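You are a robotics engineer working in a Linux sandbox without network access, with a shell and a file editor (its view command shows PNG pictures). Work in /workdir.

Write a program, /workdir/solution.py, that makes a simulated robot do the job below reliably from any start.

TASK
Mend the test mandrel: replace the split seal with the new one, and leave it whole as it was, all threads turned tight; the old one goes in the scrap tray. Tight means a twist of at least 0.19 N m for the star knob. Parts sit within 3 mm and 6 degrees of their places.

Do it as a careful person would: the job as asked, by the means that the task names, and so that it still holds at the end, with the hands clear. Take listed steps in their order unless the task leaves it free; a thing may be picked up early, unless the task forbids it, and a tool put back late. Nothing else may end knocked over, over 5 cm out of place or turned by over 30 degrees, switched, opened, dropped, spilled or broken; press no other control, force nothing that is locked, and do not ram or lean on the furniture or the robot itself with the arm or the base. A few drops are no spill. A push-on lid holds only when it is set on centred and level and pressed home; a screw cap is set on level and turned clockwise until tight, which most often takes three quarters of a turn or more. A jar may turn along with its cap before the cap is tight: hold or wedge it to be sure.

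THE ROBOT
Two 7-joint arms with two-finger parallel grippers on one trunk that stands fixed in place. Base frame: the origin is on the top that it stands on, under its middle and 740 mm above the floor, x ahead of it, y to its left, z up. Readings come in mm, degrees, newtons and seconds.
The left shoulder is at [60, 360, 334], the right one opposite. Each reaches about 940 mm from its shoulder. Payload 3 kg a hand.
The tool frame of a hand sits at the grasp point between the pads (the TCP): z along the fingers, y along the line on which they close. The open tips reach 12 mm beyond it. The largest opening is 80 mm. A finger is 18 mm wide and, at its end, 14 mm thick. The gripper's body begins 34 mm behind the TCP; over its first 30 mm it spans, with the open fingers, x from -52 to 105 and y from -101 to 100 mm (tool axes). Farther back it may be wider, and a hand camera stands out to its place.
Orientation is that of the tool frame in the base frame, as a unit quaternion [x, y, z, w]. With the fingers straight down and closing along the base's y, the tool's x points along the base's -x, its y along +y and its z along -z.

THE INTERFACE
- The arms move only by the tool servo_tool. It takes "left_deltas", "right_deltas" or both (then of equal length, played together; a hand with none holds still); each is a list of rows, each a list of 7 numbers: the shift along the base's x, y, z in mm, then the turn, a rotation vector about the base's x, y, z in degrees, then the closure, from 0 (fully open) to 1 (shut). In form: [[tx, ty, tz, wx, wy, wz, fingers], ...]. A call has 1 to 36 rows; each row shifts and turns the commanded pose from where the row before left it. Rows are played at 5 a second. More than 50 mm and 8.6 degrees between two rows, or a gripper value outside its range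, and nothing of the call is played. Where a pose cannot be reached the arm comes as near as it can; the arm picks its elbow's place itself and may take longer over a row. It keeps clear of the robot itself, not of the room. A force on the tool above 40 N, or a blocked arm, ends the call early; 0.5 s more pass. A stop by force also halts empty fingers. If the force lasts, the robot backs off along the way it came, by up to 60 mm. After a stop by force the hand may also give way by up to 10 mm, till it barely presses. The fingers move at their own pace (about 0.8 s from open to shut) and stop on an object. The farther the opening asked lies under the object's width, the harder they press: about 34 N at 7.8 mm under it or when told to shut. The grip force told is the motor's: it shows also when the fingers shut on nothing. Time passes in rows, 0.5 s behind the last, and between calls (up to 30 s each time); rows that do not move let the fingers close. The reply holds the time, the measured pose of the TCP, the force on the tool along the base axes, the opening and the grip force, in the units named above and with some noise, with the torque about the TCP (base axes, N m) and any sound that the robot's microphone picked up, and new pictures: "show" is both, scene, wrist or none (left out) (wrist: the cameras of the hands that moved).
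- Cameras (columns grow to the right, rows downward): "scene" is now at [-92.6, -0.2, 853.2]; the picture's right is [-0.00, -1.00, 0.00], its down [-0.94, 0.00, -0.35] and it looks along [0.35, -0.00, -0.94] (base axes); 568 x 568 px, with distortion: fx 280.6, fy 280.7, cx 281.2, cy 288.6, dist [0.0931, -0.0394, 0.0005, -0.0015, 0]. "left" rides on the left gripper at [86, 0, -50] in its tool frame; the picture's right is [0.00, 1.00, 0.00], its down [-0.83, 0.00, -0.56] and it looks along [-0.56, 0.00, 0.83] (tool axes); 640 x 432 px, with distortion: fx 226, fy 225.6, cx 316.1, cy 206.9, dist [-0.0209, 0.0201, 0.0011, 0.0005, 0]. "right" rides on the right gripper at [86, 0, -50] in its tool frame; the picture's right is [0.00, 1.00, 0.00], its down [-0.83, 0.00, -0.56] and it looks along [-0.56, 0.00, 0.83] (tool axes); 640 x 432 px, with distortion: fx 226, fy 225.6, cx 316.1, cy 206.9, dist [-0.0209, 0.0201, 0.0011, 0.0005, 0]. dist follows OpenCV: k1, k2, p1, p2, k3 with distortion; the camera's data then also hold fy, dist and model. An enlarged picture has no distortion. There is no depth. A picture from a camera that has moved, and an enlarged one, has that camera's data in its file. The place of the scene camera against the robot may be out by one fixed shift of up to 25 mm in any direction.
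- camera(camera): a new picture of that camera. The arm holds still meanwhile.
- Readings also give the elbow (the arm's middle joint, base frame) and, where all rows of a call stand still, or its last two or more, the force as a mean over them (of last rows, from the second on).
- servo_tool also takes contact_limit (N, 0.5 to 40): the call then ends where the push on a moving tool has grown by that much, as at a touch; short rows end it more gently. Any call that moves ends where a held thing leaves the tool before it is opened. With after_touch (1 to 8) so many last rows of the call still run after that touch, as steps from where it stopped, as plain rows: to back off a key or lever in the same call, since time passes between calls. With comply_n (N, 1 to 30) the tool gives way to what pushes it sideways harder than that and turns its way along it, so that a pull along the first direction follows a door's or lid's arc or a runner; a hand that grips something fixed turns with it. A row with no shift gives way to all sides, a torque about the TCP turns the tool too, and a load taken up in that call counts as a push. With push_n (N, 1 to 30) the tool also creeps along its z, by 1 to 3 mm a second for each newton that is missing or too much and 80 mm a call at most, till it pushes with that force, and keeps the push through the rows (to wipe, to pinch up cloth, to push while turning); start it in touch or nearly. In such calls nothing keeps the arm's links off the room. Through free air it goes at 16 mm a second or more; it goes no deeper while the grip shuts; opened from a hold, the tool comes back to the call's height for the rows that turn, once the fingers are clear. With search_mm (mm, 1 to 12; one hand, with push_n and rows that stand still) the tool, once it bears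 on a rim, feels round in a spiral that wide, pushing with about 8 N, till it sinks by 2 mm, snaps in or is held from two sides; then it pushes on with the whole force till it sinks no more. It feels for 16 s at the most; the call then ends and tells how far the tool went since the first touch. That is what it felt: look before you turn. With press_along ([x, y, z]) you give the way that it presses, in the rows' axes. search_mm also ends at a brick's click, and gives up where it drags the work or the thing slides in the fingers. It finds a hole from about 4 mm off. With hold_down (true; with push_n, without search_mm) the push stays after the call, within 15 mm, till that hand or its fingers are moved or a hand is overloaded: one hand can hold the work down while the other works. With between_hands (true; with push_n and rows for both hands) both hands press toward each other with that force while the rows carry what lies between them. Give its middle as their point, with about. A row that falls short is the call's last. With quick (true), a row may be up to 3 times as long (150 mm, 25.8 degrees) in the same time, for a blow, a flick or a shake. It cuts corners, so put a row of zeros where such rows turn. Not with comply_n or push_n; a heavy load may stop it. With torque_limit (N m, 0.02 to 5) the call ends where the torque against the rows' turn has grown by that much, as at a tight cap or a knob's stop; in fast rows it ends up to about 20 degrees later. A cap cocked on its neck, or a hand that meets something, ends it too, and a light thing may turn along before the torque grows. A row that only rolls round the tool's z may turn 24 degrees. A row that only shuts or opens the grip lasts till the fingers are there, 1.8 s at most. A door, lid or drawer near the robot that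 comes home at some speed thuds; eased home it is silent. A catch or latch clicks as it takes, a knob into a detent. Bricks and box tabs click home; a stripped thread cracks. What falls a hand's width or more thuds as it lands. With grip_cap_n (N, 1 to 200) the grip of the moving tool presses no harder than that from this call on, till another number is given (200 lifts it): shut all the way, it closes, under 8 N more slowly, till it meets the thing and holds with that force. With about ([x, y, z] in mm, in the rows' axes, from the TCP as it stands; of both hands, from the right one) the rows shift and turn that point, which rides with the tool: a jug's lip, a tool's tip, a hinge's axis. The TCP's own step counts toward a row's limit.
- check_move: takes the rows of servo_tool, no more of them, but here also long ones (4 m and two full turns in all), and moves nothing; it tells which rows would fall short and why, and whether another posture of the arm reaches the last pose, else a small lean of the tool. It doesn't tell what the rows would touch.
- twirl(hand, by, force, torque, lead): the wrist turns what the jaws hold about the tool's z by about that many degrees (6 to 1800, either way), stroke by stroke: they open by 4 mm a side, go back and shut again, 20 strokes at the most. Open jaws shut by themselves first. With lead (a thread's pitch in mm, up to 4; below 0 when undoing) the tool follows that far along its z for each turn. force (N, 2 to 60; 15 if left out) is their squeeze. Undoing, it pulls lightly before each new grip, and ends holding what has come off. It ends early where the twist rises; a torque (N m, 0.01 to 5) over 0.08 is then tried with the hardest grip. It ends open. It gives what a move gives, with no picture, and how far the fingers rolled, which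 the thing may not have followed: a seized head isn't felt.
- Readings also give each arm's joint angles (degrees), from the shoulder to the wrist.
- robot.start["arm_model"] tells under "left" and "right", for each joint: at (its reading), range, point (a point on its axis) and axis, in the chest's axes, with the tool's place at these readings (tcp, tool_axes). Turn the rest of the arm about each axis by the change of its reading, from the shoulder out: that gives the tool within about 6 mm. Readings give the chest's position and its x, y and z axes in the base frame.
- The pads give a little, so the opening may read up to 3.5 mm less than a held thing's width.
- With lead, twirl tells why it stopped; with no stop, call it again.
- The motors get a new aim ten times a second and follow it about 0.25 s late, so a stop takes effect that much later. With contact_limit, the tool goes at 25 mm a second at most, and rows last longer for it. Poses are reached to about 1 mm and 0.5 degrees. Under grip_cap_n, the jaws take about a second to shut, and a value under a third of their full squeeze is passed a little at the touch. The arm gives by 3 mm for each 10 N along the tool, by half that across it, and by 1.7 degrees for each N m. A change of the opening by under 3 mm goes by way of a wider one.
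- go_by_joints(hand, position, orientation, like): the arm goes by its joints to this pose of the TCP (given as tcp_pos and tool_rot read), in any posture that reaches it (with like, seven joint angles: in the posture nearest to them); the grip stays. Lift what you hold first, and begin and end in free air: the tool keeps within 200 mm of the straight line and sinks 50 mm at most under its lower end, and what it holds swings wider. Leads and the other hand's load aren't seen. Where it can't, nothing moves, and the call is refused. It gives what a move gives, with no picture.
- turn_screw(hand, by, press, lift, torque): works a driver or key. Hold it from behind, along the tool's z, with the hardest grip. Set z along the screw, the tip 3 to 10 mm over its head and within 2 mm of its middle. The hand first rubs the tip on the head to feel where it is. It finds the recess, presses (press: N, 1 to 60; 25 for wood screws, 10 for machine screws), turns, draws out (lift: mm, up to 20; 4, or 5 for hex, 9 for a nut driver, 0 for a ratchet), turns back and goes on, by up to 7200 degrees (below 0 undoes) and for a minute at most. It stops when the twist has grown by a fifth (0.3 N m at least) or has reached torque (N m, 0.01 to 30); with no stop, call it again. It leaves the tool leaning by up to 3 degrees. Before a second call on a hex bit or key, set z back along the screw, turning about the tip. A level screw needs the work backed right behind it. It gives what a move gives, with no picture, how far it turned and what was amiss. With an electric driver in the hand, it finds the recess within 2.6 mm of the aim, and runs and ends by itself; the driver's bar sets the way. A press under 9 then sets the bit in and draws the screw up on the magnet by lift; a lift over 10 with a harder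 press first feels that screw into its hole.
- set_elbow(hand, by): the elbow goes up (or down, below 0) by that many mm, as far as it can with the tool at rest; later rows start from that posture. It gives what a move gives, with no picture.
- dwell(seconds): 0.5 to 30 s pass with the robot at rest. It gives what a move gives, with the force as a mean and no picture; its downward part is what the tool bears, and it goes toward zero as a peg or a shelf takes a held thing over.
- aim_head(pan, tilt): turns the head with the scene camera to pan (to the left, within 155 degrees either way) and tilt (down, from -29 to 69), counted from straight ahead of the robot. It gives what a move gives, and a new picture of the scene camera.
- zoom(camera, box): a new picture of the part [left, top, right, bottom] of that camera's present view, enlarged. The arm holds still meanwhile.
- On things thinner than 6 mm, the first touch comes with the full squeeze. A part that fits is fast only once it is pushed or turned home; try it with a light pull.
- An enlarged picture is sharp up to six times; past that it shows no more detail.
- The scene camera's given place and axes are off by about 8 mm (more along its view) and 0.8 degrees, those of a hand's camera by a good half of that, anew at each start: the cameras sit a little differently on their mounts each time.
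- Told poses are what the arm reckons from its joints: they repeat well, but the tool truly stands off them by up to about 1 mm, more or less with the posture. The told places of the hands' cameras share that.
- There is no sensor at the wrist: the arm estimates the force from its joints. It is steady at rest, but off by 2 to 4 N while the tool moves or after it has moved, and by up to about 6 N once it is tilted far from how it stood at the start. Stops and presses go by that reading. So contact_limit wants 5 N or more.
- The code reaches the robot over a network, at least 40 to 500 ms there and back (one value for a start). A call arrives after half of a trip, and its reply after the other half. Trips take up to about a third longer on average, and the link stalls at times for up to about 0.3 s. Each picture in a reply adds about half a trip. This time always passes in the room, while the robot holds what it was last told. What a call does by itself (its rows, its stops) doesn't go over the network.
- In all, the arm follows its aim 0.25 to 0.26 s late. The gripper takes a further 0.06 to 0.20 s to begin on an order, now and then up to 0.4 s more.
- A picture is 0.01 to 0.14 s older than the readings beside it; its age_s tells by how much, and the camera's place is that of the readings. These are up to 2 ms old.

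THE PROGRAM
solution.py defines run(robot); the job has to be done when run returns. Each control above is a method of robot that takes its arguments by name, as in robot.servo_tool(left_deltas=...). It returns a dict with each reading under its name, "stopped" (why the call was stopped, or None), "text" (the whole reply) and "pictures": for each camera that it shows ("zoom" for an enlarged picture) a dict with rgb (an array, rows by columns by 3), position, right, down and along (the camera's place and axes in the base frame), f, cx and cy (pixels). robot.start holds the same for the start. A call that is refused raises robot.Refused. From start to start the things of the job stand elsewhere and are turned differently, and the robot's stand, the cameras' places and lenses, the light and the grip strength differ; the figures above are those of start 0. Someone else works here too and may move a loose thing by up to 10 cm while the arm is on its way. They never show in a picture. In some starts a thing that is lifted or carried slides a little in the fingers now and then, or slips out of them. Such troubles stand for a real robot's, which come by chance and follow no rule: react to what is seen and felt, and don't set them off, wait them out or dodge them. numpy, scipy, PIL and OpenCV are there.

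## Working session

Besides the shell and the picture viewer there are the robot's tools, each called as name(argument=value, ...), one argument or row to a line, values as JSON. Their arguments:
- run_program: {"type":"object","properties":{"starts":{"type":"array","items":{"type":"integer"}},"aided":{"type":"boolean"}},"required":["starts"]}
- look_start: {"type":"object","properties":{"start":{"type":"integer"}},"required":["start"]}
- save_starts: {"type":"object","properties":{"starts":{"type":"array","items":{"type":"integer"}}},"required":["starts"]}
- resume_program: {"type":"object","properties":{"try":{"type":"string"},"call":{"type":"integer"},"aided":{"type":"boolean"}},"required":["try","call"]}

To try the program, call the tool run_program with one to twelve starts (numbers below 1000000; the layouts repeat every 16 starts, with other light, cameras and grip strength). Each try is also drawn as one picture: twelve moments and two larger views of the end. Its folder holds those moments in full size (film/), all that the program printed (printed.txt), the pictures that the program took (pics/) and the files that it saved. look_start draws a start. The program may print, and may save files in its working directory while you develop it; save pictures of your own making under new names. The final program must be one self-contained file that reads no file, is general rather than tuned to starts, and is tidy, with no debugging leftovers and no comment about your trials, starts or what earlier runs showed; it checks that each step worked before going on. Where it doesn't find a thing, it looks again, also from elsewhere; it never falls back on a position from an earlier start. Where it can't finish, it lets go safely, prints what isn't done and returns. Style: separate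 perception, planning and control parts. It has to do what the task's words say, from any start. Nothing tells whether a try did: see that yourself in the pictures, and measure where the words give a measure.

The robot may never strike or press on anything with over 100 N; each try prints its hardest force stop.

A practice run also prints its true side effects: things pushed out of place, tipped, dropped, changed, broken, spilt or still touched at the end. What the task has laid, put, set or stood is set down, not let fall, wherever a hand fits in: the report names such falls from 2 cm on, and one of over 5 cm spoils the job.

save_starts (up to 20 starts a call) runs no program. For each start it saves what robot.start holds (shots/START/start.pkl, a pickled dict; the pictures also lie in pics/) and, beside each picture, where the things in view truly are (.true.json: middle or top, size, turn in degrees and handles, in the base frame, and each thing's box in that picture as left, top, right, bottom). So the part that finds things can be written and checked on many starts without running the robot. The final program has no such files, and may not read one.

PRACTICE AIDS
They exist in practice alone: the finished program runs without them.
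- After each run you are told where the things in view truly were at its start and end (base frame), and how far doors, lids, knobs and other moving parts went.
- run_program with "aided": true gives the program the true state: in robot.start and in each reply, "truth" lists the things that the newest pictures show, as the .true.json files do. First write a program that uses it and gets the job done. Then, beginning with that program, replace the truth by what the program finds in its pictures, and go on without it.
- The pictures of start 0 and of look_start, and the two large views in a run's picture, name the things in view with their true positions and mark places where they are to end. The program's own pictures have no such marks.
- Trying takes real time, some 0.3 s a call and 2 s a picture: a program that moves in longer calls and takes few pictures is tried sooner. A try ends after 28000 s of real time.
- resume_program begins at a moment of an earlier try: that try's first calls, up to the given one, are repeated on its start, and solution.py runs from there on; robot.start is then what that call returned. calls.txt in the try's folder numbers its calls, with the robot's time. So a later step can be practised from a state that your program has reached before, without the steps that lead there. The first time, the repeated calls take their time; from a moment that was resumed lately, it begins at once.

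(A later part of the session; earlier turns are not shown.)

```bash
PITCHES = (0, -10, 10, -18, 20, 32, 42)
HOVER = 42.0
HIGH = 400.0                             # a height of the TCP that clears all things on the table


def tool_frame(pose):
    return Frame(np.array(pose[:3], float), spin(UP * pose[3]) * FINGERS_DOWN * spin([0, pose[4], 0]))


def shifted(pose, shift):
    return np.asarray(pose, float) + np.append(shift, [0, 0])


def at_height(pose, z):
    return shifted(pose, UP * (z - pose[2]))


def steps_along(start, waypoints, step, turn):
    """The poses on straight lines through waypoints, at most so many mm and degrees apart."""
    poses = [np.asarray(start, float)]
    for waypoint in waypoints:
        change = np.asarray(waypoint, float) - poses[-1]
        count = int(max(1, np.ceil(norm(change[:3]) / step), np.ceil(norm(change[3:]) / turn)))
        poses.extend(np.linspace(poses[-1], waypoint, count + 1)[1:])
    return poses[1:]


def wrist_angle(hand, pose):
    """About what the arm's last joint reads at a pose."""
    return SIDE[hand] * (pose[3] - bearing(pose[:3] - SHOULDER[hand]))


def yaw_for_wrist(hand, point, angle):
    return bearing(point[:3] - SHOULDER[hand]) + SIDE[hand] * angle


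def wrist_centre(hand, pose):
    tool = tool_frame(pose)
    flange = tool.at - WRIST_LENGTH * tool.axis
    inward = SHOULDER[hand] - flange
    return flange + WRIST_OFFSET * unit(inward - (inward @ tool.axis) * tool.axis)


def within_reach(hand, pose):
    """A quick guess; the robot's own check has the last word."""
    return (FOLDED_REACH < norm(wrist_centre(hand, pose) - SHOULDER[hand]) < FULL_REACH
            and WRIST_RANGE[0] <= wrist_angle(hand, pose) <= WRIST_RANGE[1])


def reaches_upright(hand, point):
    return within_reach(hand, np.append(point, [yaw_for_wrist(hand, point, 0), 0]))


def level_pitch(load):
    """The pitch of the hand at which its load is level."""
    axis = load.frame.axis
    return wrap(bearing((-axis[2], axis[0])), 360 if load.part is KNOB else 180)


# ---- Clearance between the hand and the things round it ----

def box_surface(low, high, spacing):
    grid = np.array(list(product(*(np.linspace(a, b, int(np.ceil((b - a) / spacing)) + 1)
                                   for a, b in zip(low, high)))))
    return grid[np.any((grid == low) | (grid == high), axis=1)]


HAND_BODY = np.vstack([box_surface((-34, -103, -105), (34, 103, -34), 24),
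                       box_surface((-52, -30, -105), (106, 30, -34), 24)]
                      + [circle(55, z, 12) for z in (-135, -170, -205, -240, -275)])


def box_distance(points, low, high):
    over = np.maximum(np.subtract(low, points), points - high)
    return norm(np.maximum(over, 0)) + np.minimum(over.max(-1), 0)


def rod_distance(points, start, end, radius):
    axis = np.subtract(end, start)
    along = (points - start) @ unit(axis)
    radial = norm(points - start - along[..., None] * unit(axis))
    return box_distance(np.stack([radial, along], -1), (-radius, 0), (radius, norm(axis)))


def tray_distance(points):
    """From the walls of a tray, for points in its frame."""
    core = TRAY[:2] / 2 - TRAY_CORNER
    outside = box_distance(points[..., :2], -core, core) - TRAY_CORNER
    return box_distance(np.stack([outside, points[..., 2]], -1), (-TRAY_WALL, 0), (0, TRAY[2]))


def leaflet_distance(points):
    face = points @ unit(np.array([-1, 0, LEAFLET_LEAN]))
    return np.maximum(face, box_distance(points, LEAFLET * [0, -0.5, 0], LEAFLET * [1, 0.5, 1]))


def things_distance(bench, points, wanted=None, column=True):
    """From all that is on the table, but for a wanted part and, if so told, the mandrel's column."""
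    local = bench.mandrel.into(points)
    distances = [box_distance(local, PLATE * [-0.5, -0.5, 0], PLATE * [0.5, 0.5, 1]),
                 box_distance(points - bench.mandrel.at, (0, -9, 0), (92, 9, 34))]  # the hose
    if column:
        distances.append(rod_distance(local, (0, 0, 0), UP * bench.column_height(), NEW_SEAL.radius))
    if bench.leaflet:
        distances.append(leaflet_distance(bench.leaflet.into(points)))
    distances += [tray_distance(tray.into(points)) for tray in bench.trays()]
    distances += [rod_distance(frame.into(points), -UP * part.height / 2, UP * part.height / 2, part.radius)
                  for part, frame in bench.parts.items() if part is not wanted and not bench.on_post(frame.at)]
    return np.min(distances)


def robot_distance(points):
    return np.min([box_distance(points, *box) for box in BODY_BOXES]
                  + [rod_distance(points, *rod) for rod in BODY_RODS])


def finger_points(opening):
    return np.vstack([box_surface(low, high, 8) for low, high in finger_boxes(opening)])


def hover_over(bench, goal):
    """The pose over a goal from which the hand looks at it and goes straight down."""
    if bench.on_post(goal):
        return at_height(goal, max(goal[2] + 28, STUD_TOP + 30))
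    return shifted(goal, UP * HOVER)


def ease(bench, hand, pose, fingers, wanted):
    """How much room the hand has at a pose, up to what is ample; None if it has too little."""
    if not within_reach(hand, pose):
        return None
    tool = tool_frame(pose)
    body, column = tool.out(HAND_BODY), not bench.on_post(pose)
    room = min(things_distance(bench, body, wanted, column) - 3, body[:, 2].min() * 2 - 6,
               things_distance(bench, tool.out(fingers), wanted, column) * 3 + 2)
    own_room = robot_distance(body)
    return min(room, 25) + min(own_room, 35) / 3 if room > 0 and own_room > -15 else None


def best_poses(bench, hand, options, part, yaw_now):
    """Rank (pose, cost) options by room and cost; of very like ones only the best is kept."""
    fingers = finger_points(part.opening)
    scored = [(ease(bench, hand, pose, fingers, part), cost, pose) for pose, cost in options]
    ranked = sorted(((room - cost - abs(pose[3] - yaw_now) / 60, pose) for room, cost, pose in scored
                     if room is not None), key=lambda entry: -entry[0])
    kept = []
    for _, pose in ranked:
        if all(abs(pose[3] - other[3]) > 14 or abs(pose[4] - other[4]) > 4 for other in kept):
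            kept.append(pose)
    return kept


# ---- Where to grip and where to put ----

def yaws_round(hand, point, spacing):
    return [yaw_for_wrist(hand, point, angle) for angle in np.arange(WRIST_RANGE[0] + 5, WRIST_RANGE[1], spacing)]


def grip_pose(bench, part, yaw, pitch):
    frame = bench.parts[part]
    if abs(frame.axis[2]) > 0.97:
        point = frame.at + UP * (part.grip_height if frame.axis[2] > 0 or part is not KNOB else 0)
    else:
        point = frame.out(UP * (KNOB_UPPER_EDGE / 2 if part is KNOB else 0))
    tips = 12 * np.cos(np.radians(pitch)) + 9 * abs(np.sin(np.radians(pitch)))
    return np.array([point[0], point[1], max(point[2], bench.floor(point) + tips + 2.5), yaw, pitch])


def grip_poses(bench, hand, part, yaw_now):
    """Poses from which a part can be gripped across its diameter, best first."""
    frame = bench.parts[part]
    yaws, pitches = yaws_round(hand, frame.at, 5), PITCHES
    if bench.on_post(frame.at):
        yaws, pitches = [post_yaw(bench, hand)], [0]
    if abs(frame.axis[2]) < 0.99:
        yaws, pitches = bearing(frame.axis) + np.arange(-540, 541, 180), PITCHES
    poses = [grip_pose(bench, part, yaw, pitch) for yaw in yaws for pitch in pitches]
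    options = [(pose, abs(level_pitch(Load(part, frame.seen_from(tool_frame(pose))))) / 2) for pose in poses]
    return best_poses(bench, hand, options, part, yaw_now)


def post_yaw(bench, hand):
    """The yaw for all work on the post: it leaves the wrist room to turn both ways."""
    return yaw_for_wrist(hand, bench.mandrel.at, -50)


def carrying_pose(load, point, yaw, pitch):
    """The pose that brings the middle of a load to a point."""
    return np.append(point - tool_frame([0, 0, 0, yaw, pitch]).out(load.frame.at), [yaw, pitch])


def laying_pose(bench, load, spot, yaw, pitch):
    """The pose at which a load touches what lies under a spot."""
    turn = tool_frame([0, 0, 0, yaw, pitch]).turn * load.frame.turn
    height = bench.floor(spot) - turn.apply(rim_points(load.part))[:, 2].min()
    return carrying_pose(load, np.append(spot[:2], height), yaw, pitch)


def laying_poses(bench, hand, load, spot, yaw_now):
    """Poses that lay a load down on a spot, as level as may be; best first."""
    level = level_pitch(load)
    pitches = [level] if PITCHES[3] - 2 < level < PITCHES[-2] + 2 else [p for p in PITCHES if p * level > 0]
    options = [(laying_pose(bench, load, spot, yaw, pitch), 3 * abs(pitch - level))
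               for yaw in yaws_round(hand, spot, 10) for pitch in pitches]
    return best_poses(bench, hand, options, load.part, yaw_now)


def is_free(bench, spot, part):
    """Whether a part can lie on a spot of the table with room for fingers round it and its neighbours."""
    point = np.append(spot[:2], 8.0)[None]
    return (bench.floor(spot) == 0 and things_distance(bench, point) > part.radius + 22
            and robot_distance(point) > 85
            and all(norm((frame.at - spot)[:2]) > 85 for frame in bench.parts.values()))


def free_spots(bench, hands, part):
    """Spots of the table that all these hands reach with ease, nearest to the mandrel first."""
    spots = [np.array([x, y, 0.0]) for x in range(120, 400, 10) for y in range(-260, 261, 10)]
    spots.sort(key=lambda spot: norm(spot - bench.mandrel.at))
    offered = []
    for spot in spots:
        if (all(norm((spot - shoulder)[:2]) > (325 if hand in hands else 240) for hand, shoulder in SHOULDER.items())
                and all(norm(spot - other) > 25 for other in offered) and is_free(bench, spot, part)):
            offered.append(spot)
            yield spot


def tray_spots(tray):
    return [tray.out([x, y, 0.0]) for x, y in ((0, 0), (0, 20), (0, -20))]


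# ---- Routes ----

def route_is_clear(bench, start, route, tips):
    """Whether the hand keeps its distance along a route; near the two ends it may be closer."""
    for pose in steps_along(start, route, 15, 10):
        tool = tool_frame(pose)
        margin = min(12, norm((pose - start)[:3]) / 4 - 4, norm((pose - route[-1])[:3]) / 4 + 2)
        if things_distance(bench, tool.out(np.vstack([HAND_BODY, tips]))) < margin:
            return False
    return True


def routes(bench, hand, start, end, opening, load):
    """Clear routes to a pose, short and low ones first; the last waypoint but one is over the end."""
    tips = np.vstack([finger_points(opening)] + ([load.frame.out(rim_points(load.part)[::4])] if load else []))
    middle = [205, -50 * SIDE[hand], 190]
    detours = [[], [np.append(middle, start[3:]), np.append(middle, end[3:])]]

    def drawn_back(pose, z):
        axis = tool_frame(pose).axis
        return shifted(pose, axis * max(z - pose[2], 0) / axis[2])

    for (leaving, arriving), detour in product(((145, 145), (100, 145), (145, 100), (175, 175), (320, 320)), detours):
        route = [drawn_back(start, leaving), *detour, drawn_back(end, arriving), end]
        if route_is_clear(bench, start, route, tips):
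            yield route


def survey_poses(hand, round_number):
    """Poses from which the hand's camera looks down on the table; each round looks from elsewhere."""
    places = (((300, -60, HIGH), (300, 170, HIGH)), ((400, -230, HIGH + 30), (400, 290, HIGH + 30)),
              ((230, 60, HIGH - 40), (470, 40, HIGH + 40)))[round_number]
    return [np.array([x, -SIDE[hand] * y, z, 0, CAMERA_DOWN]) for x, y, z in places]


def mandrel_view_poses(bench, hand):
    """Poses from which a hand's camera sees the mandrel from several sides."""
    over = bench.mandrel.at + UP * 165
    if reaches_upright(hand, over):
        return [np.append(over, [post_yaw(bench, hand) + SIDE[hand] * turn, 0]) for turn in (90, -90, 0)]
    outward = unit((over - SHOULDER[hand]) * [1, 1, 0])
    return [np.append(over + 60 * outward + 50 * UP, [yaw_for_wrist(hand, over, turn), CAMERA_DOWN])
            for turn in (25, -25)]


EOF
cat > src/3control.py <<'EOF'
# ======================================================================================
# Control
# ======================================================================================

CAMERA_IN_TOOL = Frame(np.array([86.0, 0.0, -50.0]), spin([0, -CAMERA_DOWN, 0]) * spin(UP * 90))
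RESTING_JOINTS = np.array([0.0, 0.0, 0.0, 58.0, 0.0, 122.0, 0.0])  # upper arm upright, hand high ahead
ROWS_PER_CALL = 36


class Arm:
    """One arm: its readings, the pose that it was last told, and its moves."""

    def __init__(self, robot, hand):
        self.robot, self.hand = robot, hand
        self.mount, self.calibrated = np.zeros(6), False
        self.facing = None  # while at rest: the bearing that its shoulder is turned to
        self.read(robot.start)
        self.closure = 1 - self.width / FULL_OPENING
        self.adopt_measured_pose()

    def read(self, reply):
        def reading(name):
            return np.array(reply[f"{self.hand}_{name}"], float)
        self.tool = Frame(reading("tcp_pos"), Rotation.from_quat(reading("tool_rot")))
        self.force, self.torque = reading("ft_force"), reading("ft_torque")
        self.width, self.squeeze = float(reading("gripper_width")), float(reading("grip_force"))
        self.joints = reading("joint angles")
        return reply["stopped"] if "stopped" in reply else None

    def adopt_measured_pose(self):
        yaw, pitch, _ = (self.tool.turn * FINGERS_DOWN.inv()).as_euler("ZYX", degrees=True)
        likely = yaw_for_wrist(self.hand, self.tool.at, self.joints[6])
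        self.aim, self.pose = self.tool, np.append(self.tool.at, [likely + wrap(yaw - likely), pitch])

    def rows(self, waypoints, step, turn):
        frames = [self.aim] + [tool_frame(pose) for pose in steps_along(self.pose, waypoints, step, turn)]
        closure = float(np.clip(self.closure, 0, 1))
        return [[*(after.at - before.at).tolist(), *(after.turn * before.turn.inv()).as_rotvec(degrees=True).tolist(),
                 closure] for before, after in zip(frames, frames[1:])]

    def can_follow(self, waypoints):
        try:
            reply = self.robot.check_move(**{f"{self.hand}_deltas": self.rows(waypoints, 200, 45)})
        except self.robot.Refused:
            return False
        return "every row is in reach" in reply["text"]

    def play(self, waypoints, step=36.0, turn=7.5, **limits):
        """Move through waypoints. Returns why the robot stopped early, or None."""
        rows = self.rows(waypoints, step, turn)
        for first in range(0, len(rows), ROWS_PER_CALL):
            stopped = self.read(self.robot.servo_tool(
                **{f"{self.hand}_deltas": rows[first:first + ROWS_PER_CALL]}, **limits))
            if stopped:
                self.adopt_measured_pose()
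                return stopped
        self.pose = np.array(waypoints[-1], float)
        self.aim = tool_frame(self.pose)
        return None

    def go(self, *waypoints, step=36.0):
        """Move through free air, and make sure of having arrived."""
        for route in (waypoints, waypoints[-1:], waypoints[-1:]):
            stopped = self.play(route, step)
            if stopped:
                raise Trouble(f"the {self.hand} arm was stopped: {stopped}")
            if norm(self.tool.at - self.aim.at) < 3 and (self.tool.turn * self.aim.turn.inv()).magnitude() < 0.04:
                return
            self.adopt_measured_pose()
        raise NoWay(f"the {self.hand} arm fell short of its goal")

    def settle(self, pose, tolerance=0.35):
        """Move to a pose close by and trim away what the arm is left off it sideways."""
        self.go(pose, step=12.0)
        for _ in range(4):
            miss = (self.tool.at - pose[:3]) * [1, 1, 0]
            if norm(miss) < tolerance:
                return
            self.aim = Frame(self.aim.at + 0.7 * miss, self.aim.turn)
            self.go(pose)

    def feel(self, pose, force, step=3.0):
        """Move slowly to a pose. Returns whether a touch ended the move."""
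        return self.play([pose], step, contact_limit=force) is not None

    def set_opening(self, width):
        self.closure = 1 - width / FULL_OPENING
        self.read(self.robot.servo_tool(**{f"{self.hand}_deltas": [[0.0] * 6 + [self.closure]]}))

    def holds(self, part):
        return self.squeeze > 3 and -9 < self.width - 2 * part.radius < 4

    def twirl(self, degrees, **options):
        """Turn the knob along its thread. Returns the robot's word on why it stopped."""
        stopped = self.read(self.robot.twirl(hand=self.hand, by=degrees, force=25,
                                             lead=float(np.copysign(THREAD_PITCH, degrees)), **options))
        self.adopt_measured_pose()
        self.closure = 1.0 if self.holds(KNOB) else 1 - self.width / FULL_OPENING
        return stopped or ""

    def steady_twist(self):
        """The torque about the upright, read at rest."""
        self.read(self.robot.dwell(seconds=0.5))
        return self.torque[2]

    def look(self, points=None):
        """A picture of the hand's camera: all of its view, or enlarged round some points."""
        if points is None:
            picture = self.robot.camera(camera=self.hand)["pictures"][self.hand]
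        else:
            whole = self.robot.start["pictures"][self.hand]
            local = (self.tool * CAMERA_IN_TOOL).into(points)
            pixels = local[:, :2] / np.maximum(local[:, 2:], 20) * whole["f"] + [whole["cx"], whole["cy"]]
            size = np.array(np.shape(whole["rgb"])[1::-1])
            low = np.clip(pixels.min(0) - 18, 0, size - 60)
            box = [int(edge) for edge in (*low, *np.clip(pixels.max(0) + 18, low + 60, size))]
            picture = self.robot.zoom(camera=self.hand, box=box)["pictures"]["zoom"]
        view = View(picture, self.mount)
        view.hide_hand(self.tool, self.width)
        return view

    def pose_at_joints(self, joints):
        model = self.robot.start["arm_model"][self.hand]
        moved = Frame(np.array(self.robot.start["chest position"], float), Rotation.identity())
        for angle, reading, point, axis in zip(joints, model["at"], model["point"], model["axis"]):
            turn = spin(unit(np.array(axis, float)) * (angle - reading))
            moved = moved * Frame(point - turn.apply(point), turn)
        return moved * Frame(np.array(model["tcp"], float), Rotation.from_matrix(np.array(model["tool_axes"]).T))

    def rest(self, facing):
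        """Hold the hand high ahead of its shoulder, whose slim side is turned to a bearing."""
        joints = RESTING_JOINTS + SIDE[self.hand] * facing * np.array([-1, 0, 1, 0, 0, 0, 0])
        goal = self.pose_at_joints(joints)
        below = np.append(goal.at - [8, 0, 100], [0, 0])
        self.go(at_height(self.pose, np.clip(self.pose[2], HIGH + 50, below[2])), below)
        self.read(self.robot.go_by_joints(hand=self.hand, position=goal.at.tolist(),
                                          orientation=goal.turn.as_quat().tolist(), like=joints.tolist()))
        self.adopt_measured_pose()
        self.facing = facing

    def wake(self):
        """Come from the start or from rest to a pose high over the table."""
        if self.facing:
            self.rest(0.0)
        self.facing = None
        self.go(at_height(self.pose, HIGH + 50), survey_poses(self.hand, 0)[0])


EOF
cat > src/4job.py <<'EOF'
# ======================================================================================
# The job
# ======================================================================================

PARTS = (KNOB, RING, OLD_SEAL, NEW_SEAL)
TRIES = 6
RESTING_BEARING = 70.0  # a resting arm's shoulder is turned this far toward the other arm


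class Job:
    """The steps of the repair. One arm works at a time while the other rests out of its way."""

    def __init__(self, robot):
        self.robot = robot
        self.arm, self.idle = Arm(robot, "right"), Arm(robot, "left")
        self.bench = Bench()
        self.load = None

    # ---- Getting about ----

    def find_route(self, goals, checks=60):
        """The first of some poses that the hand can get to, and its route to the hover over it."""
        options = ((goal, route) for goal in goals for route in islice(
            routes(self.bench, self.arm.hand, self.arm.pose, hover_over(self.bench, goal), self.arm.width, self.load), 6))
        for goal, route in islice(options, checks):
            if self.arm.can_follow(route + [goal]):
                return goal, route
        raise NoWay(f"the {self.arm.hand} hand finds no way to its goal")

    def travel(self, pose):
        if min(self.arm.pose[2], pose[2]) > HIGH - 50:
            options = [[pose]]
        else:
            options = routes(self.bench, self.arm.hand, self.arm.pose, pose, self.arm.width, self.load)
        for route in options:
            if self.arm.can_follow(route):
                return self.arm.go(*route)
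        raise NoWay(f"the {self.arm.hand} hand finds no way to {np.round(pose[:3])}")

    def use(self, hand):
        if hand != self.arm.hand:
            self.travel(survey_poses(self.arm.hand, 0)[0])
            self.arm.rest(SIDE[hand] * RESTING_BEARING)
            self.arm, self.idle = self.idle, self.arm
            self.arm.wake()
        if not self.arm.calibrated:
            self.calibrate_camera()

    def make_room(self, point):
        """Turn the resting arm's shoulder out of the way of work close to it."""
        wrist = wrist_centre(self.arm.hand, np.append(point, [0, 0])) - SHOULDER[self.idle.hand]
        if norm(wrist[:2]) < 260 and abs(bearing(wrist) - self.idle.facing) > 20:
            self.idle.rest(bearing(wrist))

    # ---- Looking ----

    def wide_view(self):
        view = self.arm.look()
        view.hide_robot()
        if self.load:
            view.hide((self.arm.tool * self.load.frame).out(1.2 * rim_points(self.load.part)))
        return view

    def loose_parts(self):
        return [part for part in self.bench.parts if part not in self.bench.stack()]

    def survey(self, wanted):
        """Look over the table, from other places too, till the wanted parts and the furniture are found."""
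        missing = set(wanted)
        for round_number in range(3):
            views = []
            for pose in survey_poses(self.arm.hand, round_number):
                try:
                    self.travel(pose)
                except NoWay:
                    continue
                views.append(self.wide_view())
            if views:
                missing -= update_bench(self.bench, views, missing | set(self.loose_parts()))
            if not missing and self.bench.mandrel and self.bench.scrap_tray:
                if round_number > 0 or (self.bench.leaflet and self.bench.seal_tray):
                    return
        raise Trouble("not found: " + (", ".join(part.name for part in missing) or "mandrel or scrap tray"))

    def mandrel_view(self):
        return self.arm.look(self.bench.mandrel.out(np.vstack([BOLTS, circle(24, self.bench.column_height())])))

    def calibrate_camera(self):
        """Look at the mandrel from several sides to learn its axis and how the hand's camera sits."""
        views, stack = [], self.bench.stack()
        for pose in mandrel_view_poses(self.bench, self.arm.hand):
            self.travel(pose)
            views.append(self.mandrel_view())
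        self.arm.mount, self.bench.mandrel = calibrate(
            views, self.bench.mandrel, 1.0 if self.idle.calibrated else 20.0, stack[-1] if stack else None)
        self.arm.calibrated = True
        self.bench.parts.update({part: self.bench.mandrel * flat_frame(0, 0, part.seat) for part in stack})

    def look_closely(self, part, near):
        """Fit a part in an enlarged picture of where it should be. Returns its pose, or None."""
        view = self.arm.look(near + corners(-np.full(3, part.radius), np.full(3, part.radius)))
        if self.bench.on_post(near):
            frame, support = fit_on_post([view], part, self.bench.mandrel)
        else:
            frame, support = fit_lying([view], part, near, self.bench.floor(near))
        if support < 0.6:
            self.bench.parts.pop(part, None)
            return None
        self.bench.parts[part] = frame
        return frame

    def check_load(self):
        """Make sure that the load is still held, and see how it lies in the fingers now."""
        part, tool = self.load.part, self.arm.tool
        view = self.arm.look((tool * self.load.frame).out(1.25 * rim_points(part)))
        frame, support = fit_held(view, part, tool, self.load.frame)
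        if not self.arm.holds(part):
            raise Trouble(f"the {part.name} has left the fingers")
        if support > 0.55:
            self.load.frame = frame

    # ---- Picking up ----

    def approach(self, part):
        """Bring the open hand over a part, following it if it has been moved. Returns the grip pose."""
        for _ in range(4):
            expected = self.bench.parts[part]
            self.make_room(expected.at)
            self.arm.set_opening(FULL_OPENING)
            goal, route = self.find_route(grip_poses(self.bench, self.arm.hand, part, self.arm.pose[3]))
            self.arm.go(*route[:-1])
            if not self.bench.on_post(expected.at):
                update_bench(self.bench, [self.wide_view()], self.loose_parts())
                if not self.still_suits(goal, part, expected):
                    continue
            self.arm.go(route[-1])
            if not self.look_closely(part, self.bench.parts[part].at):
                raise Trouble(f"the {part.name} is not where it was")
            if self.still_suits(goal, part, expected):
                return grip_pose(self.bench, part, *goal[3:])
        raise Trouble(f"the place of the {part.name} does not settle")

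    def still_suits(self, goal, part, expected):
        """Whether a planned grip holds good after a new look."""
        seen, pose = self.bench.parts[part], grip_pose(self.bench, part, *goal[3:])
        return (norm(seen.at - expected.at) < 6 and norm(seen.axis - expected.axis) < 0.2
                and ease(self.bench, self.arm.hand, pose, finger_points(part.opening), part) is not None)

    def close_round(self, part, grip):
        """From the hover, go down round a part and shut the fingers on it."""
        arm = self.arm
        arm.set_opening(part.opening)
        arm.settle(shifted(grip, UP * 24), tolerance=0.7)
        if arm.feel(grip, 8) and arm.tool.at[2] > grip[2] + 3.5:
            raise Trouble(f"the fingers met something on their way round the {part.name}")
        arm.set_opening(0.0)
        if not arm.holds(part):
            raise Trouble(f"the fingers shut to {arm.width:.0f} mm, not on the {part.name}")

    def unscrew(self, grip):
        """Turn the gripped knob till it comes off its thread."""
        for _ in range(14):
            self.arm.twirl(-360)
            if self.arm.holds(KNOB):
                self.arm.set_opening(0.0)
                return
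            self.arm.go(np.array([grip[0], grip[1], *self.arm.pose[2:4], 0.0]))
        raise Trouble("the star knob does not come off")

    def pick(self, part, destination):
        """Take up a part, if possible with a hand that also reaches its destination."""
        place = self.bench.parts[part].at
        hands = sorted(("right", "left"), key=lambda hand: (not reaches_upright(hand, place),
                                                            not reaches_upright(hand, destination)))
        for hand in hands:
            try:
                self.use(hand)
                grip = self.approach(part)
                break
            except NoWay:
                if hand == hands[-1]:
                    raise
        self.close_round(part, grip)
        held = self.bench.parts[part].seen_from(self.arm.tool)
        held.at[1] = 0.0
        if part is KNOB and self.bench.on_post(grip):
            self.unscrew(grip)
        del self.bench.parts[part]
        self.load = Load(part, held)
        if self.arm.feel(hover_over(self.bench, self.arm.pose), 22, step=5.0) or not self.arm.holds(part):
            self.release()
            raise Trouble(f"the {part.name} did not come along")

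    # ---- Putting down ----

    def release(self):
        """Open the fingers and draw them up clear of what they held."""
        self.arm.set_opening(self.load.part.opening)
        self.load = None
        self.arm.go(hover_over(self.bench, self.arm.pose), step=12.0)
        self.arm.set_opening(FULL_OPENING)

    def lay_down(self, find_spots):
        """Set the load down on the first of some spots that can be had, and see that it lies there."""
        arm, part = self.arm, self.load.part
        for _ in range(4):
            goal, route = self.find_route(pose for spot in islice(find_spots(), 12) for pose in
                                          laying_poses(self.bench, arm.hand, self.load, spot, arm.pose[3])[:3])
            spot = tool_frame(goal).out(self.load.frame.at)
            arm.go(*route[:-1])
            before = things_distance(self.bench, spot[None])
            update_bench(self.bench, [self.wide_view()], self.loose_parts())
            if (abs(things_distance(self.bench, spot[None]) - before) < 8
                    and ease(self.bench, arm.hand, goal, finger_points(part.opening), part) is not None):
                break
        else:
            raise Trouble(f"no settled spot for the {part.name}")
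        arm.go(route[-1])
        self.check_load()
        goal = laying_pose(self.bench, self.load, spot, *goal[3:])
        arm.feel(shifted(goal, UP * 5), 8, step=5.0)
        arm.feel(shifted(goal, UP * -2), 6, step=1.2)
        if not arm.holds(part) or arm.tool.at[2] > goal[2] + 6:
            raise Trouble(f"the {part.name} did not get down to its spot")
        self.release()
        if not self.look_closely(part, spot):
            raise Trouble(f"the {part.name} is not where it was laid")

    def lay_aside(self, hands=None):
        self.lay_down(lambda: free_spots(self.bench, hands or [self.arm.hand], self.load.part))

    def lay_in_scrap_tray(self):
        self.lay_down(lambda: tray_spots(self.bench.scrap_tray))
        if not self.is_scrapped():
            raise Trouble("the split seal does not lie flat in the scrap tray")

    def is_scrapped(self):
        seal = self.bench.parts[OLD_SEAL]
        return covers(self.bench.scrap_tray, TRAY, seal.at, OLD_SEAL.radius - 2) and abs(seal.axis[2]) > 0.99

    def lower_onto_post(self, height):
        """Centre the load over the post and lower it till its middle is at a height, or under it."""
        arm, part = self.arm, self.load.part
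        yaw = post_yaw(self.bench, arm.hand)

        def seated(axis):
            if abs(level_pitch(self.load)) > 24:
                raise NoWay(f"the {part.name} lies too askew in the fingers")
            return carrying_pose(self.load, axis + UP * height, yaw, level_pitch(self.load))

        arm.go(*self.find_route([seated(self.bench.mandrel.at)])[1])
        axis = sight_axis(arm.look(self.bench.mandrel.out(BOLTS)), self.bench.mandrel)
        self.check_load()
        goal = seated(axis)
        arm.settle(shifted(goal, UP * (STUD_TOP + 4 + part.height / 2 - height)))
        arm.feel(shifted(goal, -UP), 7 if part is KNOB else 14, step=1.0 if part is KNOB else 2.5)
        if arm.holds(part) and arm.tool.at[2] > goal[2] + 2:
            arm.play([arm.pose] * 4, push_n=10, search_mm=4, press_along=[0, 0, -1])
            arm.adopt_measured_pose()
        if not arm.holds(part) or arm.tool.at[2] > goal[2] + 2:
            raise Trouble(f"the {part.name} did not go down on the post")

    def slide_onto_post(self):
        part = self.load.part
        self.lower_onto_post(part.seat)
        self.release()
        self.check_seated(part)

    def check_seated(self, part):
        seat = self.bench.mandrel.at + UP * part.seat
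        frame = self.look_closely(part, seat)
        if frame is None or norm(frame.at - seat) > 2.8 or frame.tilt > 5:
            raise Trouble(f"the {part.name} is not on its seat")

    def screw_on(self):
        arm = self.arm
        self.lower_onto_post(STUD_TOP + KNOB.height / 2 - 3.5)
        start, self.load = arm.pose, None
        for _ in range(12):
            if "twist" in arm.twirl(360, torque=TIGHTENING_TORQUE):
                break
            arm.go(np.array([start[0], start[1], *arm.pose[2:4], 0.0]))
        else:
            raise Trouble("the star knob does not get tight")
        arm.set_opening(FULL_OPENING)
        arm.go(hover_over(self.bench, arm.pose), step=12.0)
        self.check_seated(KNOB)

    # ---- Steps, each tried again from what is then seen ----

    def get_ready(self):
        self.idle.rest(-SIDE[self.idle.hand] * RESTING_BEARING)
        self.arm.wake()
        self.survey([NEW_SEAL])
        self.bench.parts.update({part: self.bench.mandrel * flat_frame(0, 0, part.seat) for part in PARTS[:3]})
        self.calibrate_camera()

    def move(self, part, put):
        """Pick up a part and put it; where that hand or grip cannot, lay it down to be taken anew."""
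        for _ in range(3):
            if self.load is None:
                self.find(part)
                self.pick(part, self.bench.scrap_tray.at if part is OLD_SEAL else self.bench.mandrel.at + UP * part.seat)
            try:
                return put()
            except NoWay:
                self.lay_aside(list(SIDE))
        raise Trouble(f"no hand gets the {part.name} to its place")

    def find(self, part):
        """Look for a part whose place is not known: on the post first, then all over the table."""
        if part not in self.bench.parts:
            self.travel(mandrel_view_poses(self.bench, self.arm.hand)[-1])
            if not self.look_closely(part, self.bench.mandrel.at + UP * (part.seat + 8)):
                self.survey([part])

    def back_off(self):
        """After a trouble: keep what is still held, and draw the hand up into free air."""
        arm = self.arm
        arm.steady_twist()
        if self.load and not arm.holds(self.load.part):
            self.load = None
        if self.load is None and arm.squeeze > 3 and arm.width > 3:
            arm.set_opening(min(arm.width + 8, FULL_OPENING))
        if arm.pose[2] < STUD_TOP + 30:
            arm.play([hover_over(self.bench, arm.pose)], step=8.0)

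    def attempt(self, step):
        for tries_left in reversed(range(TRIES)):
            try:
                return step()
            except (Trouble, self.robot.Refused) as trouble:
                if not tries_left:
                    raise
                print(f"Trying again: {trouble}.")
                self.back_off()

    def withdraw(self):
        self.travel(survey_poses(self.arm.hand, 0)[0])

    def steps(self):
        return [("find the things", self.get_ready),
                ("take off the star knob", lambda: self.move(KNOB, self.lay_aside)),
                ("take off the pressure ring", lambda: self.move(RING, self.lay_aside)),
                ("lay the split seal in the scrap tray", lambda: self.move(OLD_SEAL, self.lay_in_scrap_tray)),
                ("fit the new seal", lambda: self.move(NEW_SEAL, self.slide_onto_post)),
                ("refit the pressure ring", lambda: self.move(RING, self.slide_onto_post)),
                ("screw the star knob on tight", lambda: self.move(KNOB, self.screw_on))]


def run(robot):
    job = Job(robot)
    steps = job.steps()
    try:
        while steps:
            job.attempt(steps[0][1])
            steps.pop(0)
        print("The mandrel is mended.")
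    except (Trouble, robot.Refused) as trouble:
        print(f"Giving up: {trouble}. Not done: {'; '.join(name for name, _ in steps)}.")
    job.withdraw()
EOF
cat > dev/harness.py <<'EOF'


# ---------------- DEV HARNESS ----------------
import pickle as _pk, traceback as _tb, time as _time
np.set_printoptions(suppress=True, precision=1, linewidth=220)
_LOG = None
_S = dict(n=0, t=0, pics=0, truth={}, job=None)
_N = {KNOB: 'star knob', RING: 'pressure ring', OLD_SEAL: 'split seal', NEW_SEAL: 'seal'}
def _log(*a):
    print('%4d %6.1f' % (_S['n'], _S['t']), *a, file=_LOG, flush=True)
class _Spy:
    def __init__(s, r): s._r = r; s.start = r.start; s.Refused = r.Refused
    def __getattr__(s, name):
        f = getattr(s._r, name)
        def call(**k):
            _S['n'] += 1
            try: r = f(**k)
            except s.Refused as e:
                _log('   REFUSED', name, e); raise
            _S['t'] = r.get('t', _S['t'])
            for t in r.get('truth') or []: _S['truth'][t['name']] = t
            hand = k.get('hand') or k.get('camera') or ('left' if 'left_deltas' in k else 'right')
            opt = {a: b for a, b in k.items() if not a.endswith('deltas') and a not in ('hand', 'position', 'orientation')}
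            if name in ('camera', 'zoom'):
                j = _S['job']; a = j.arm; pic = dict(list(r['pictures'].values())[0])
                pic['rgb'] = cv2.imencode('.png', np.ascontiguousarray(pic['rgb']))[1]
                _pk.dump(dict(pic=pic, truth=r.get('truth') or [], tcp=a.tool.at, rot=a.tool.turn.as_quat(), width=a.width, mount=a.mount, state=_state()), open('p%03d.pkl' % _S['n'], 'wb'))
                _log('   ', name, opt)
            elif name == 'check_move':
                if 'every row is in reach' not in r['text']: _log('    check', r['text'][:260].replace('\n', ' '))
            else:
                g = lambda x: np.array(r[hand + '_' + x])
                e = (Rotation.from_quat(g('tool_rot')) * FINGERS_DOWN.inv()).as_euler('ZYX', degrees=True)
                snd = [l for l in r['text'].split('\n') if 'sound' in l or 'heard' in l or 'rolled' in l]
                _log('   ', name[:5], hand[0], len(k.get(hand + '_deltas', [])), opt or '', g('tcp_pos'), e, 'F', g('ft_force'), 'Tz', g('ft_torque')[2], 'w', g('gripper_width'), g('grip_force'), 'q', g('joint angles').round().astype(int), r['stopped'] or '', snd or '')
                _pk.dump((_S['n'], _state()), open('states.pkl', 'ab'))
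            return r
        return call
def _fr(f): return None if f is None else (f.at.copy(), f.turn.as_quat())
def _state():
    j = _S['job']; b = j.bench
    return dict(hand=j.arm.hand, arms={a.hand: (a.mount, a.calibrated, a.facing) for a in (j.arm, j.idle)}, load=j.load and (j.load.part.name, _fr(j.load.frame)),
                parts={p.name: _fr(f) for p, f in b.parts.items()}, **{k: _fr(getattr(b, k)) for k in ('mandrel', 'scrap_tray', 'seal_tray', 'leaflet')})
def _show(x):
    if isinstance(x, Frame): return '<%s tilt %.1f head %.0f>' % (x.at, x.tilt, x.heading)
    if isinstance(x, Part): return x.name
    if isinstance(x, (tuple, list, set)): return '(' + ', '.join(_show(y) for y in x) + ')'
    if isinstance(x, float): return '%.2f' % x
    if isinstance(x, (np.ndarray, str, int, bool, np.bool_)) or x is None: return str(x)
    return type(x).__name__
def _tr(part):
    t = _S['truth'].get(_N[part]); return '' if t is None else 'TRUE %s tilt %s' % (t['centre'], t.get('tilt'))
def _wrap(owner, name, enter=True):
    f = getattr(owner, name) if owner else globals()[name]
    def g(*a, **k):
        args = _show(a[1:] if owner else [x for x in a if isinstance(x, (Part, bool))])
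        if enter: _log('>', name, args)
        try: r = f(*a, **k)
        except Trouble as e:
            _log('!', name, e); raise
        if not enter or r is not None:
            _log('=', name, args, _show(r), 'world ' + _show(a[2] * r[0]) if name == 'fit_held' else '', *[_tr(x) for x in a if isinstance(x, Part)])
        return r
    if owner: setattr(owner, name, g)
    else: globals()[name] = g
for _n in ('use', 'survey', 'pick', 'approach', 'unscrew', 'lay_down', 'lower_onto_post', 'screw_on', 'back_off', 'release', 'move', 'withdraw'): _wrap(Job, _n)
_wrap(Job, 'find_route', False)
for _n in ('find_leaflet', 'find_tray', 'find_plate', 'find_part', 'calibrate', 'sight_axis', 'fit_held', 'fit_on_post', 'fit_lying'): _wrap(None, _n, False)
_init = Job.__init__
def _i(self, robot): _S['job'] = self; _init(self, robot)
Job.__init__ = _i
_run = run
def run(robot):
    global _LOG
    _LOG = open('log.txt', 'w'); t = _time.time()
    try: _run(_Spy(robot))
    except Exception:
        _log(_tb.format_exc()); print('CRASH', _tb.format_exc()[-400:])
    print('calls', _S['n'], 't', _S['t'], 'real', round(_time.time() - t))
EOF
cat > build.sh <<'EOF'
#!/bin/sh
# usage: build.sh [dev] [extra files]
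cd /workdir
cat src/0head.py src/1perception.py src/2planning.py src/3control.py src/4job.py > solution.py
if [ "$1" = dev ]; then shift; cat dev/harness.py "$@" >> solution.py; fi
python3 -c "import solution"
EOF
chmod +x build.sh; ./build.sh dev; wc -l src/*; python3 - <<'EOF'
import pickle,glob
for s in range(0,32):
    d=pickle.load(open(f'/workdir/shots/{s}/start.pkl','rb')); print(s,d['left_tcp_pos'],d['right_tcp_pos'],list(d['pictures']),d.get('stopped','-'))
EOF
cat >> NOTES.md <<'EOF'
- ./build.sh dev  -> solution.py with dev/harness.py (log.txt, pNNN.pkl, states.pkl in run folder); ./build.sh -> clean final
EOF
```

```text
  213 src/0head.py
  478 src/1perception.py
  287 src/2planning.py
  148 src/3control.py
  361 src/4job.py
 1487 total
0 [514.0, 431.8, 325.2] [556.7, -59.0, 353.1] ['scene', 'right', 'left'] None
1 [500.4, 347.3, 378.6] [567.3, -105.8, 382.8] ['scene', 'right', 'left'] None
2 [543.9, 309.0, 322.4] [554.8, -75.9, 336.3] ['scene', 'right', 'left'] None
3 [567.3, 377.9, 378.4] [481.7, -61.2, 400.6] ['scene', 'right', 'left'] None
4 [391.2, 486.5, 406.9] [563.7, 76.2, 323.9] ['scene', 'right', 'left'] None
5 [505.2, 334.0, 342.7] [531.9, -49.9, 370.0] ['scene', 'right', 'left'] None
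6 [413.9, 559.3, 404.4] [484.1, 32.4, 386.1] ['scene', 'right', 'left'] None
7 [441.0, 378.0, 343.9] [556.5, -60.7, 307.0] ['scene', 'right', 'left'] None
8 [543.4, 134.1, 337.0] [491.6, -290.8, 312.1] ['scene', 'right', 'left'] None
9 [503.0, 395.2, 396.4] [481.6, -55.0, 402.4] ['scene', 'right', 'left'] None
10 [457.1, 277.4, 375.0] [479.4, -75.3, 403.5] ['scene', 'right', 'left'] None
11 [575.0, 201.6, 376.5] [422.9, -237.4, 406.9] ['scene', 'right', 'left'] None
12 [468.2, 127.1, 385.7] [437.6, -279.1, 344.1] ['scene', 'right', 'left'] None
13 [416.7, 392.5, 361.2] [483.8, -32.9, 405.2] ['scene', 'right', 'left'] None
14 [446.7, 273.5, 392.5] [525.4, -118.6, 336.0] ['scene', 'right', 'left'] None
15 [491.9, 495.9, 315.2] [484.2, -32.2, 310.8] ['scene', 'right', 'left'] None
16 [532.6, 411.8, 326.9] [554.4, -76.3, 317.4] ['scene', 'right', 'left'] None
17 [492.6, 406.1, 323.0] [586.8, -86.6, 317.7] ['scene', 'right', 'left'] None
18 [529.9, 413.0, 314.4] [535.9, -161.3, 305.2] ['scene', 'right', 'left'] None
19 [466.8, 282.6, 401.0] [583.5, -153.8, 383.9] ['scene', 'right', 'left'] None
20 [383.4, 551.5, 304.4] [482.3, 55.5, 392.0] ['scene', 'right', 'left'] None
21 [524.9, 419.6, 308.3] [484.4, -24.0, 368.5] ['scene', 'right', 'left'] None
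22 [322.8, 454.5, 359.6] [483.6, 36.8, 324.8] ['scene', 'right', 'left'] None
23 [409.9, 381.3, 368.9] [563.8, -84.0, 321.6] ['scene', 'right', 'left'] None
24 [530.9, 116.9, 390.8] [519.3, -299.6, 368.2] ['scene', 'right', 'left'] None
25 [525.3, 386.0, 373.3] [572.1, -133.2, 366.8] ['scene', 'right', 'left'] None
26 [459.0, 317.9, 319.5] [587.1, -143.7, 340.1] ['scene', 'right', 'left'] None
27 [457.4, 162.1, 355.7] [558.0, -323.1, 334.7] ['scene', 'right', 'left'] None
28 [462.8, 146.1, 366.5] [572.5, -392.5, 387.1] ['scene', 'right', 'left'] None
29 [515.5, 433.3, 352.5] [586.6, -15.0, 301.0] ['scene', 'right', 'left'] None
30 [537.9, 347.7, 342.3] [542.7, -87.1, 311.0] ['scene', 'right', 'left'] None
31 [525.1, 460.1, 329.0] [483.5, -36.3, 398.2] ['scene', 'right', 'left'] None
```

run_program(
  starts=[0],
  aided=true,
)

```text
start 0: the program ran to its end; ended at 526 s after 195 calls; force stops 1, the hardest at 40 N; side effects: none; picture: runs/012_start0/film.png
truly, at the start (base frame, mm): seal middle [67.0, 168.0, 8.0], turned 25.0 degrees; pressure ring middle [195.0, 80.0, 88.0], turned -90.0 degrees; star knob middle [195.0, 80.0, 109.0], turned -90.0 degrees; split seal middle [195.0, 80.0, 73.0], turned -90.0 degrees; scrap top [195.0, -170.0, 4.0], turned -90.0 degrees; mandrel leaflet middle [396.0, -28.0, 133.0], turned -92.0 degrees
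truly, at the end (base frame, mm): distance sleeve middle [195.0, 80.0, 45.0], turned -90.0 degrees; seal middle [67.0, 168.0, 8.0], turned 25.0 degrees; pressure ring middle [320.0, 241.0, 7.0], turned 118.0 degrees; star knob middle [201.0, -41.0, 13.0], turned -83.0 degrees; split seal middle [195.0, 80.0, 73.0], turned -90.0 degrees; scrap top [195.0, -170.0, 4.0], turned -90.0 degrees; mandrel leaflet middle [396.0, -28.0, 133.0], turned -92.0 degrees
Trying again: the split seal is not where it was.
Trying again: the left arm was stopped: stopped in row 8 (left hand): the force on the tool passed its limit at 40 N (the readings are from after the stop); the commanded pose is now the measured one.
Trying again: the left arm was stopped: stopped in row 8 (left hand): the arm was blocked; the commanded pose is now the measured one.
Trying again: the left arm was stopped: stopped in row 8 (left hand): the arm was blocked; the commanded pose is now the measured one.
Trying again: the left arm was stopped: stopped in row 8 (left hand): the arm was blocked; the commanded pose is now the measured one.
Giving up: the left arm was stopped: stopped in row 8 (left hand): the arm was blocked; the commanded pose is now the measured one. Not done: lay the split seal in the scrap tray; fit the new seal; refit the pressure ring; screw the star knob on tight.
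calls 195 t 525.4 real 380
```

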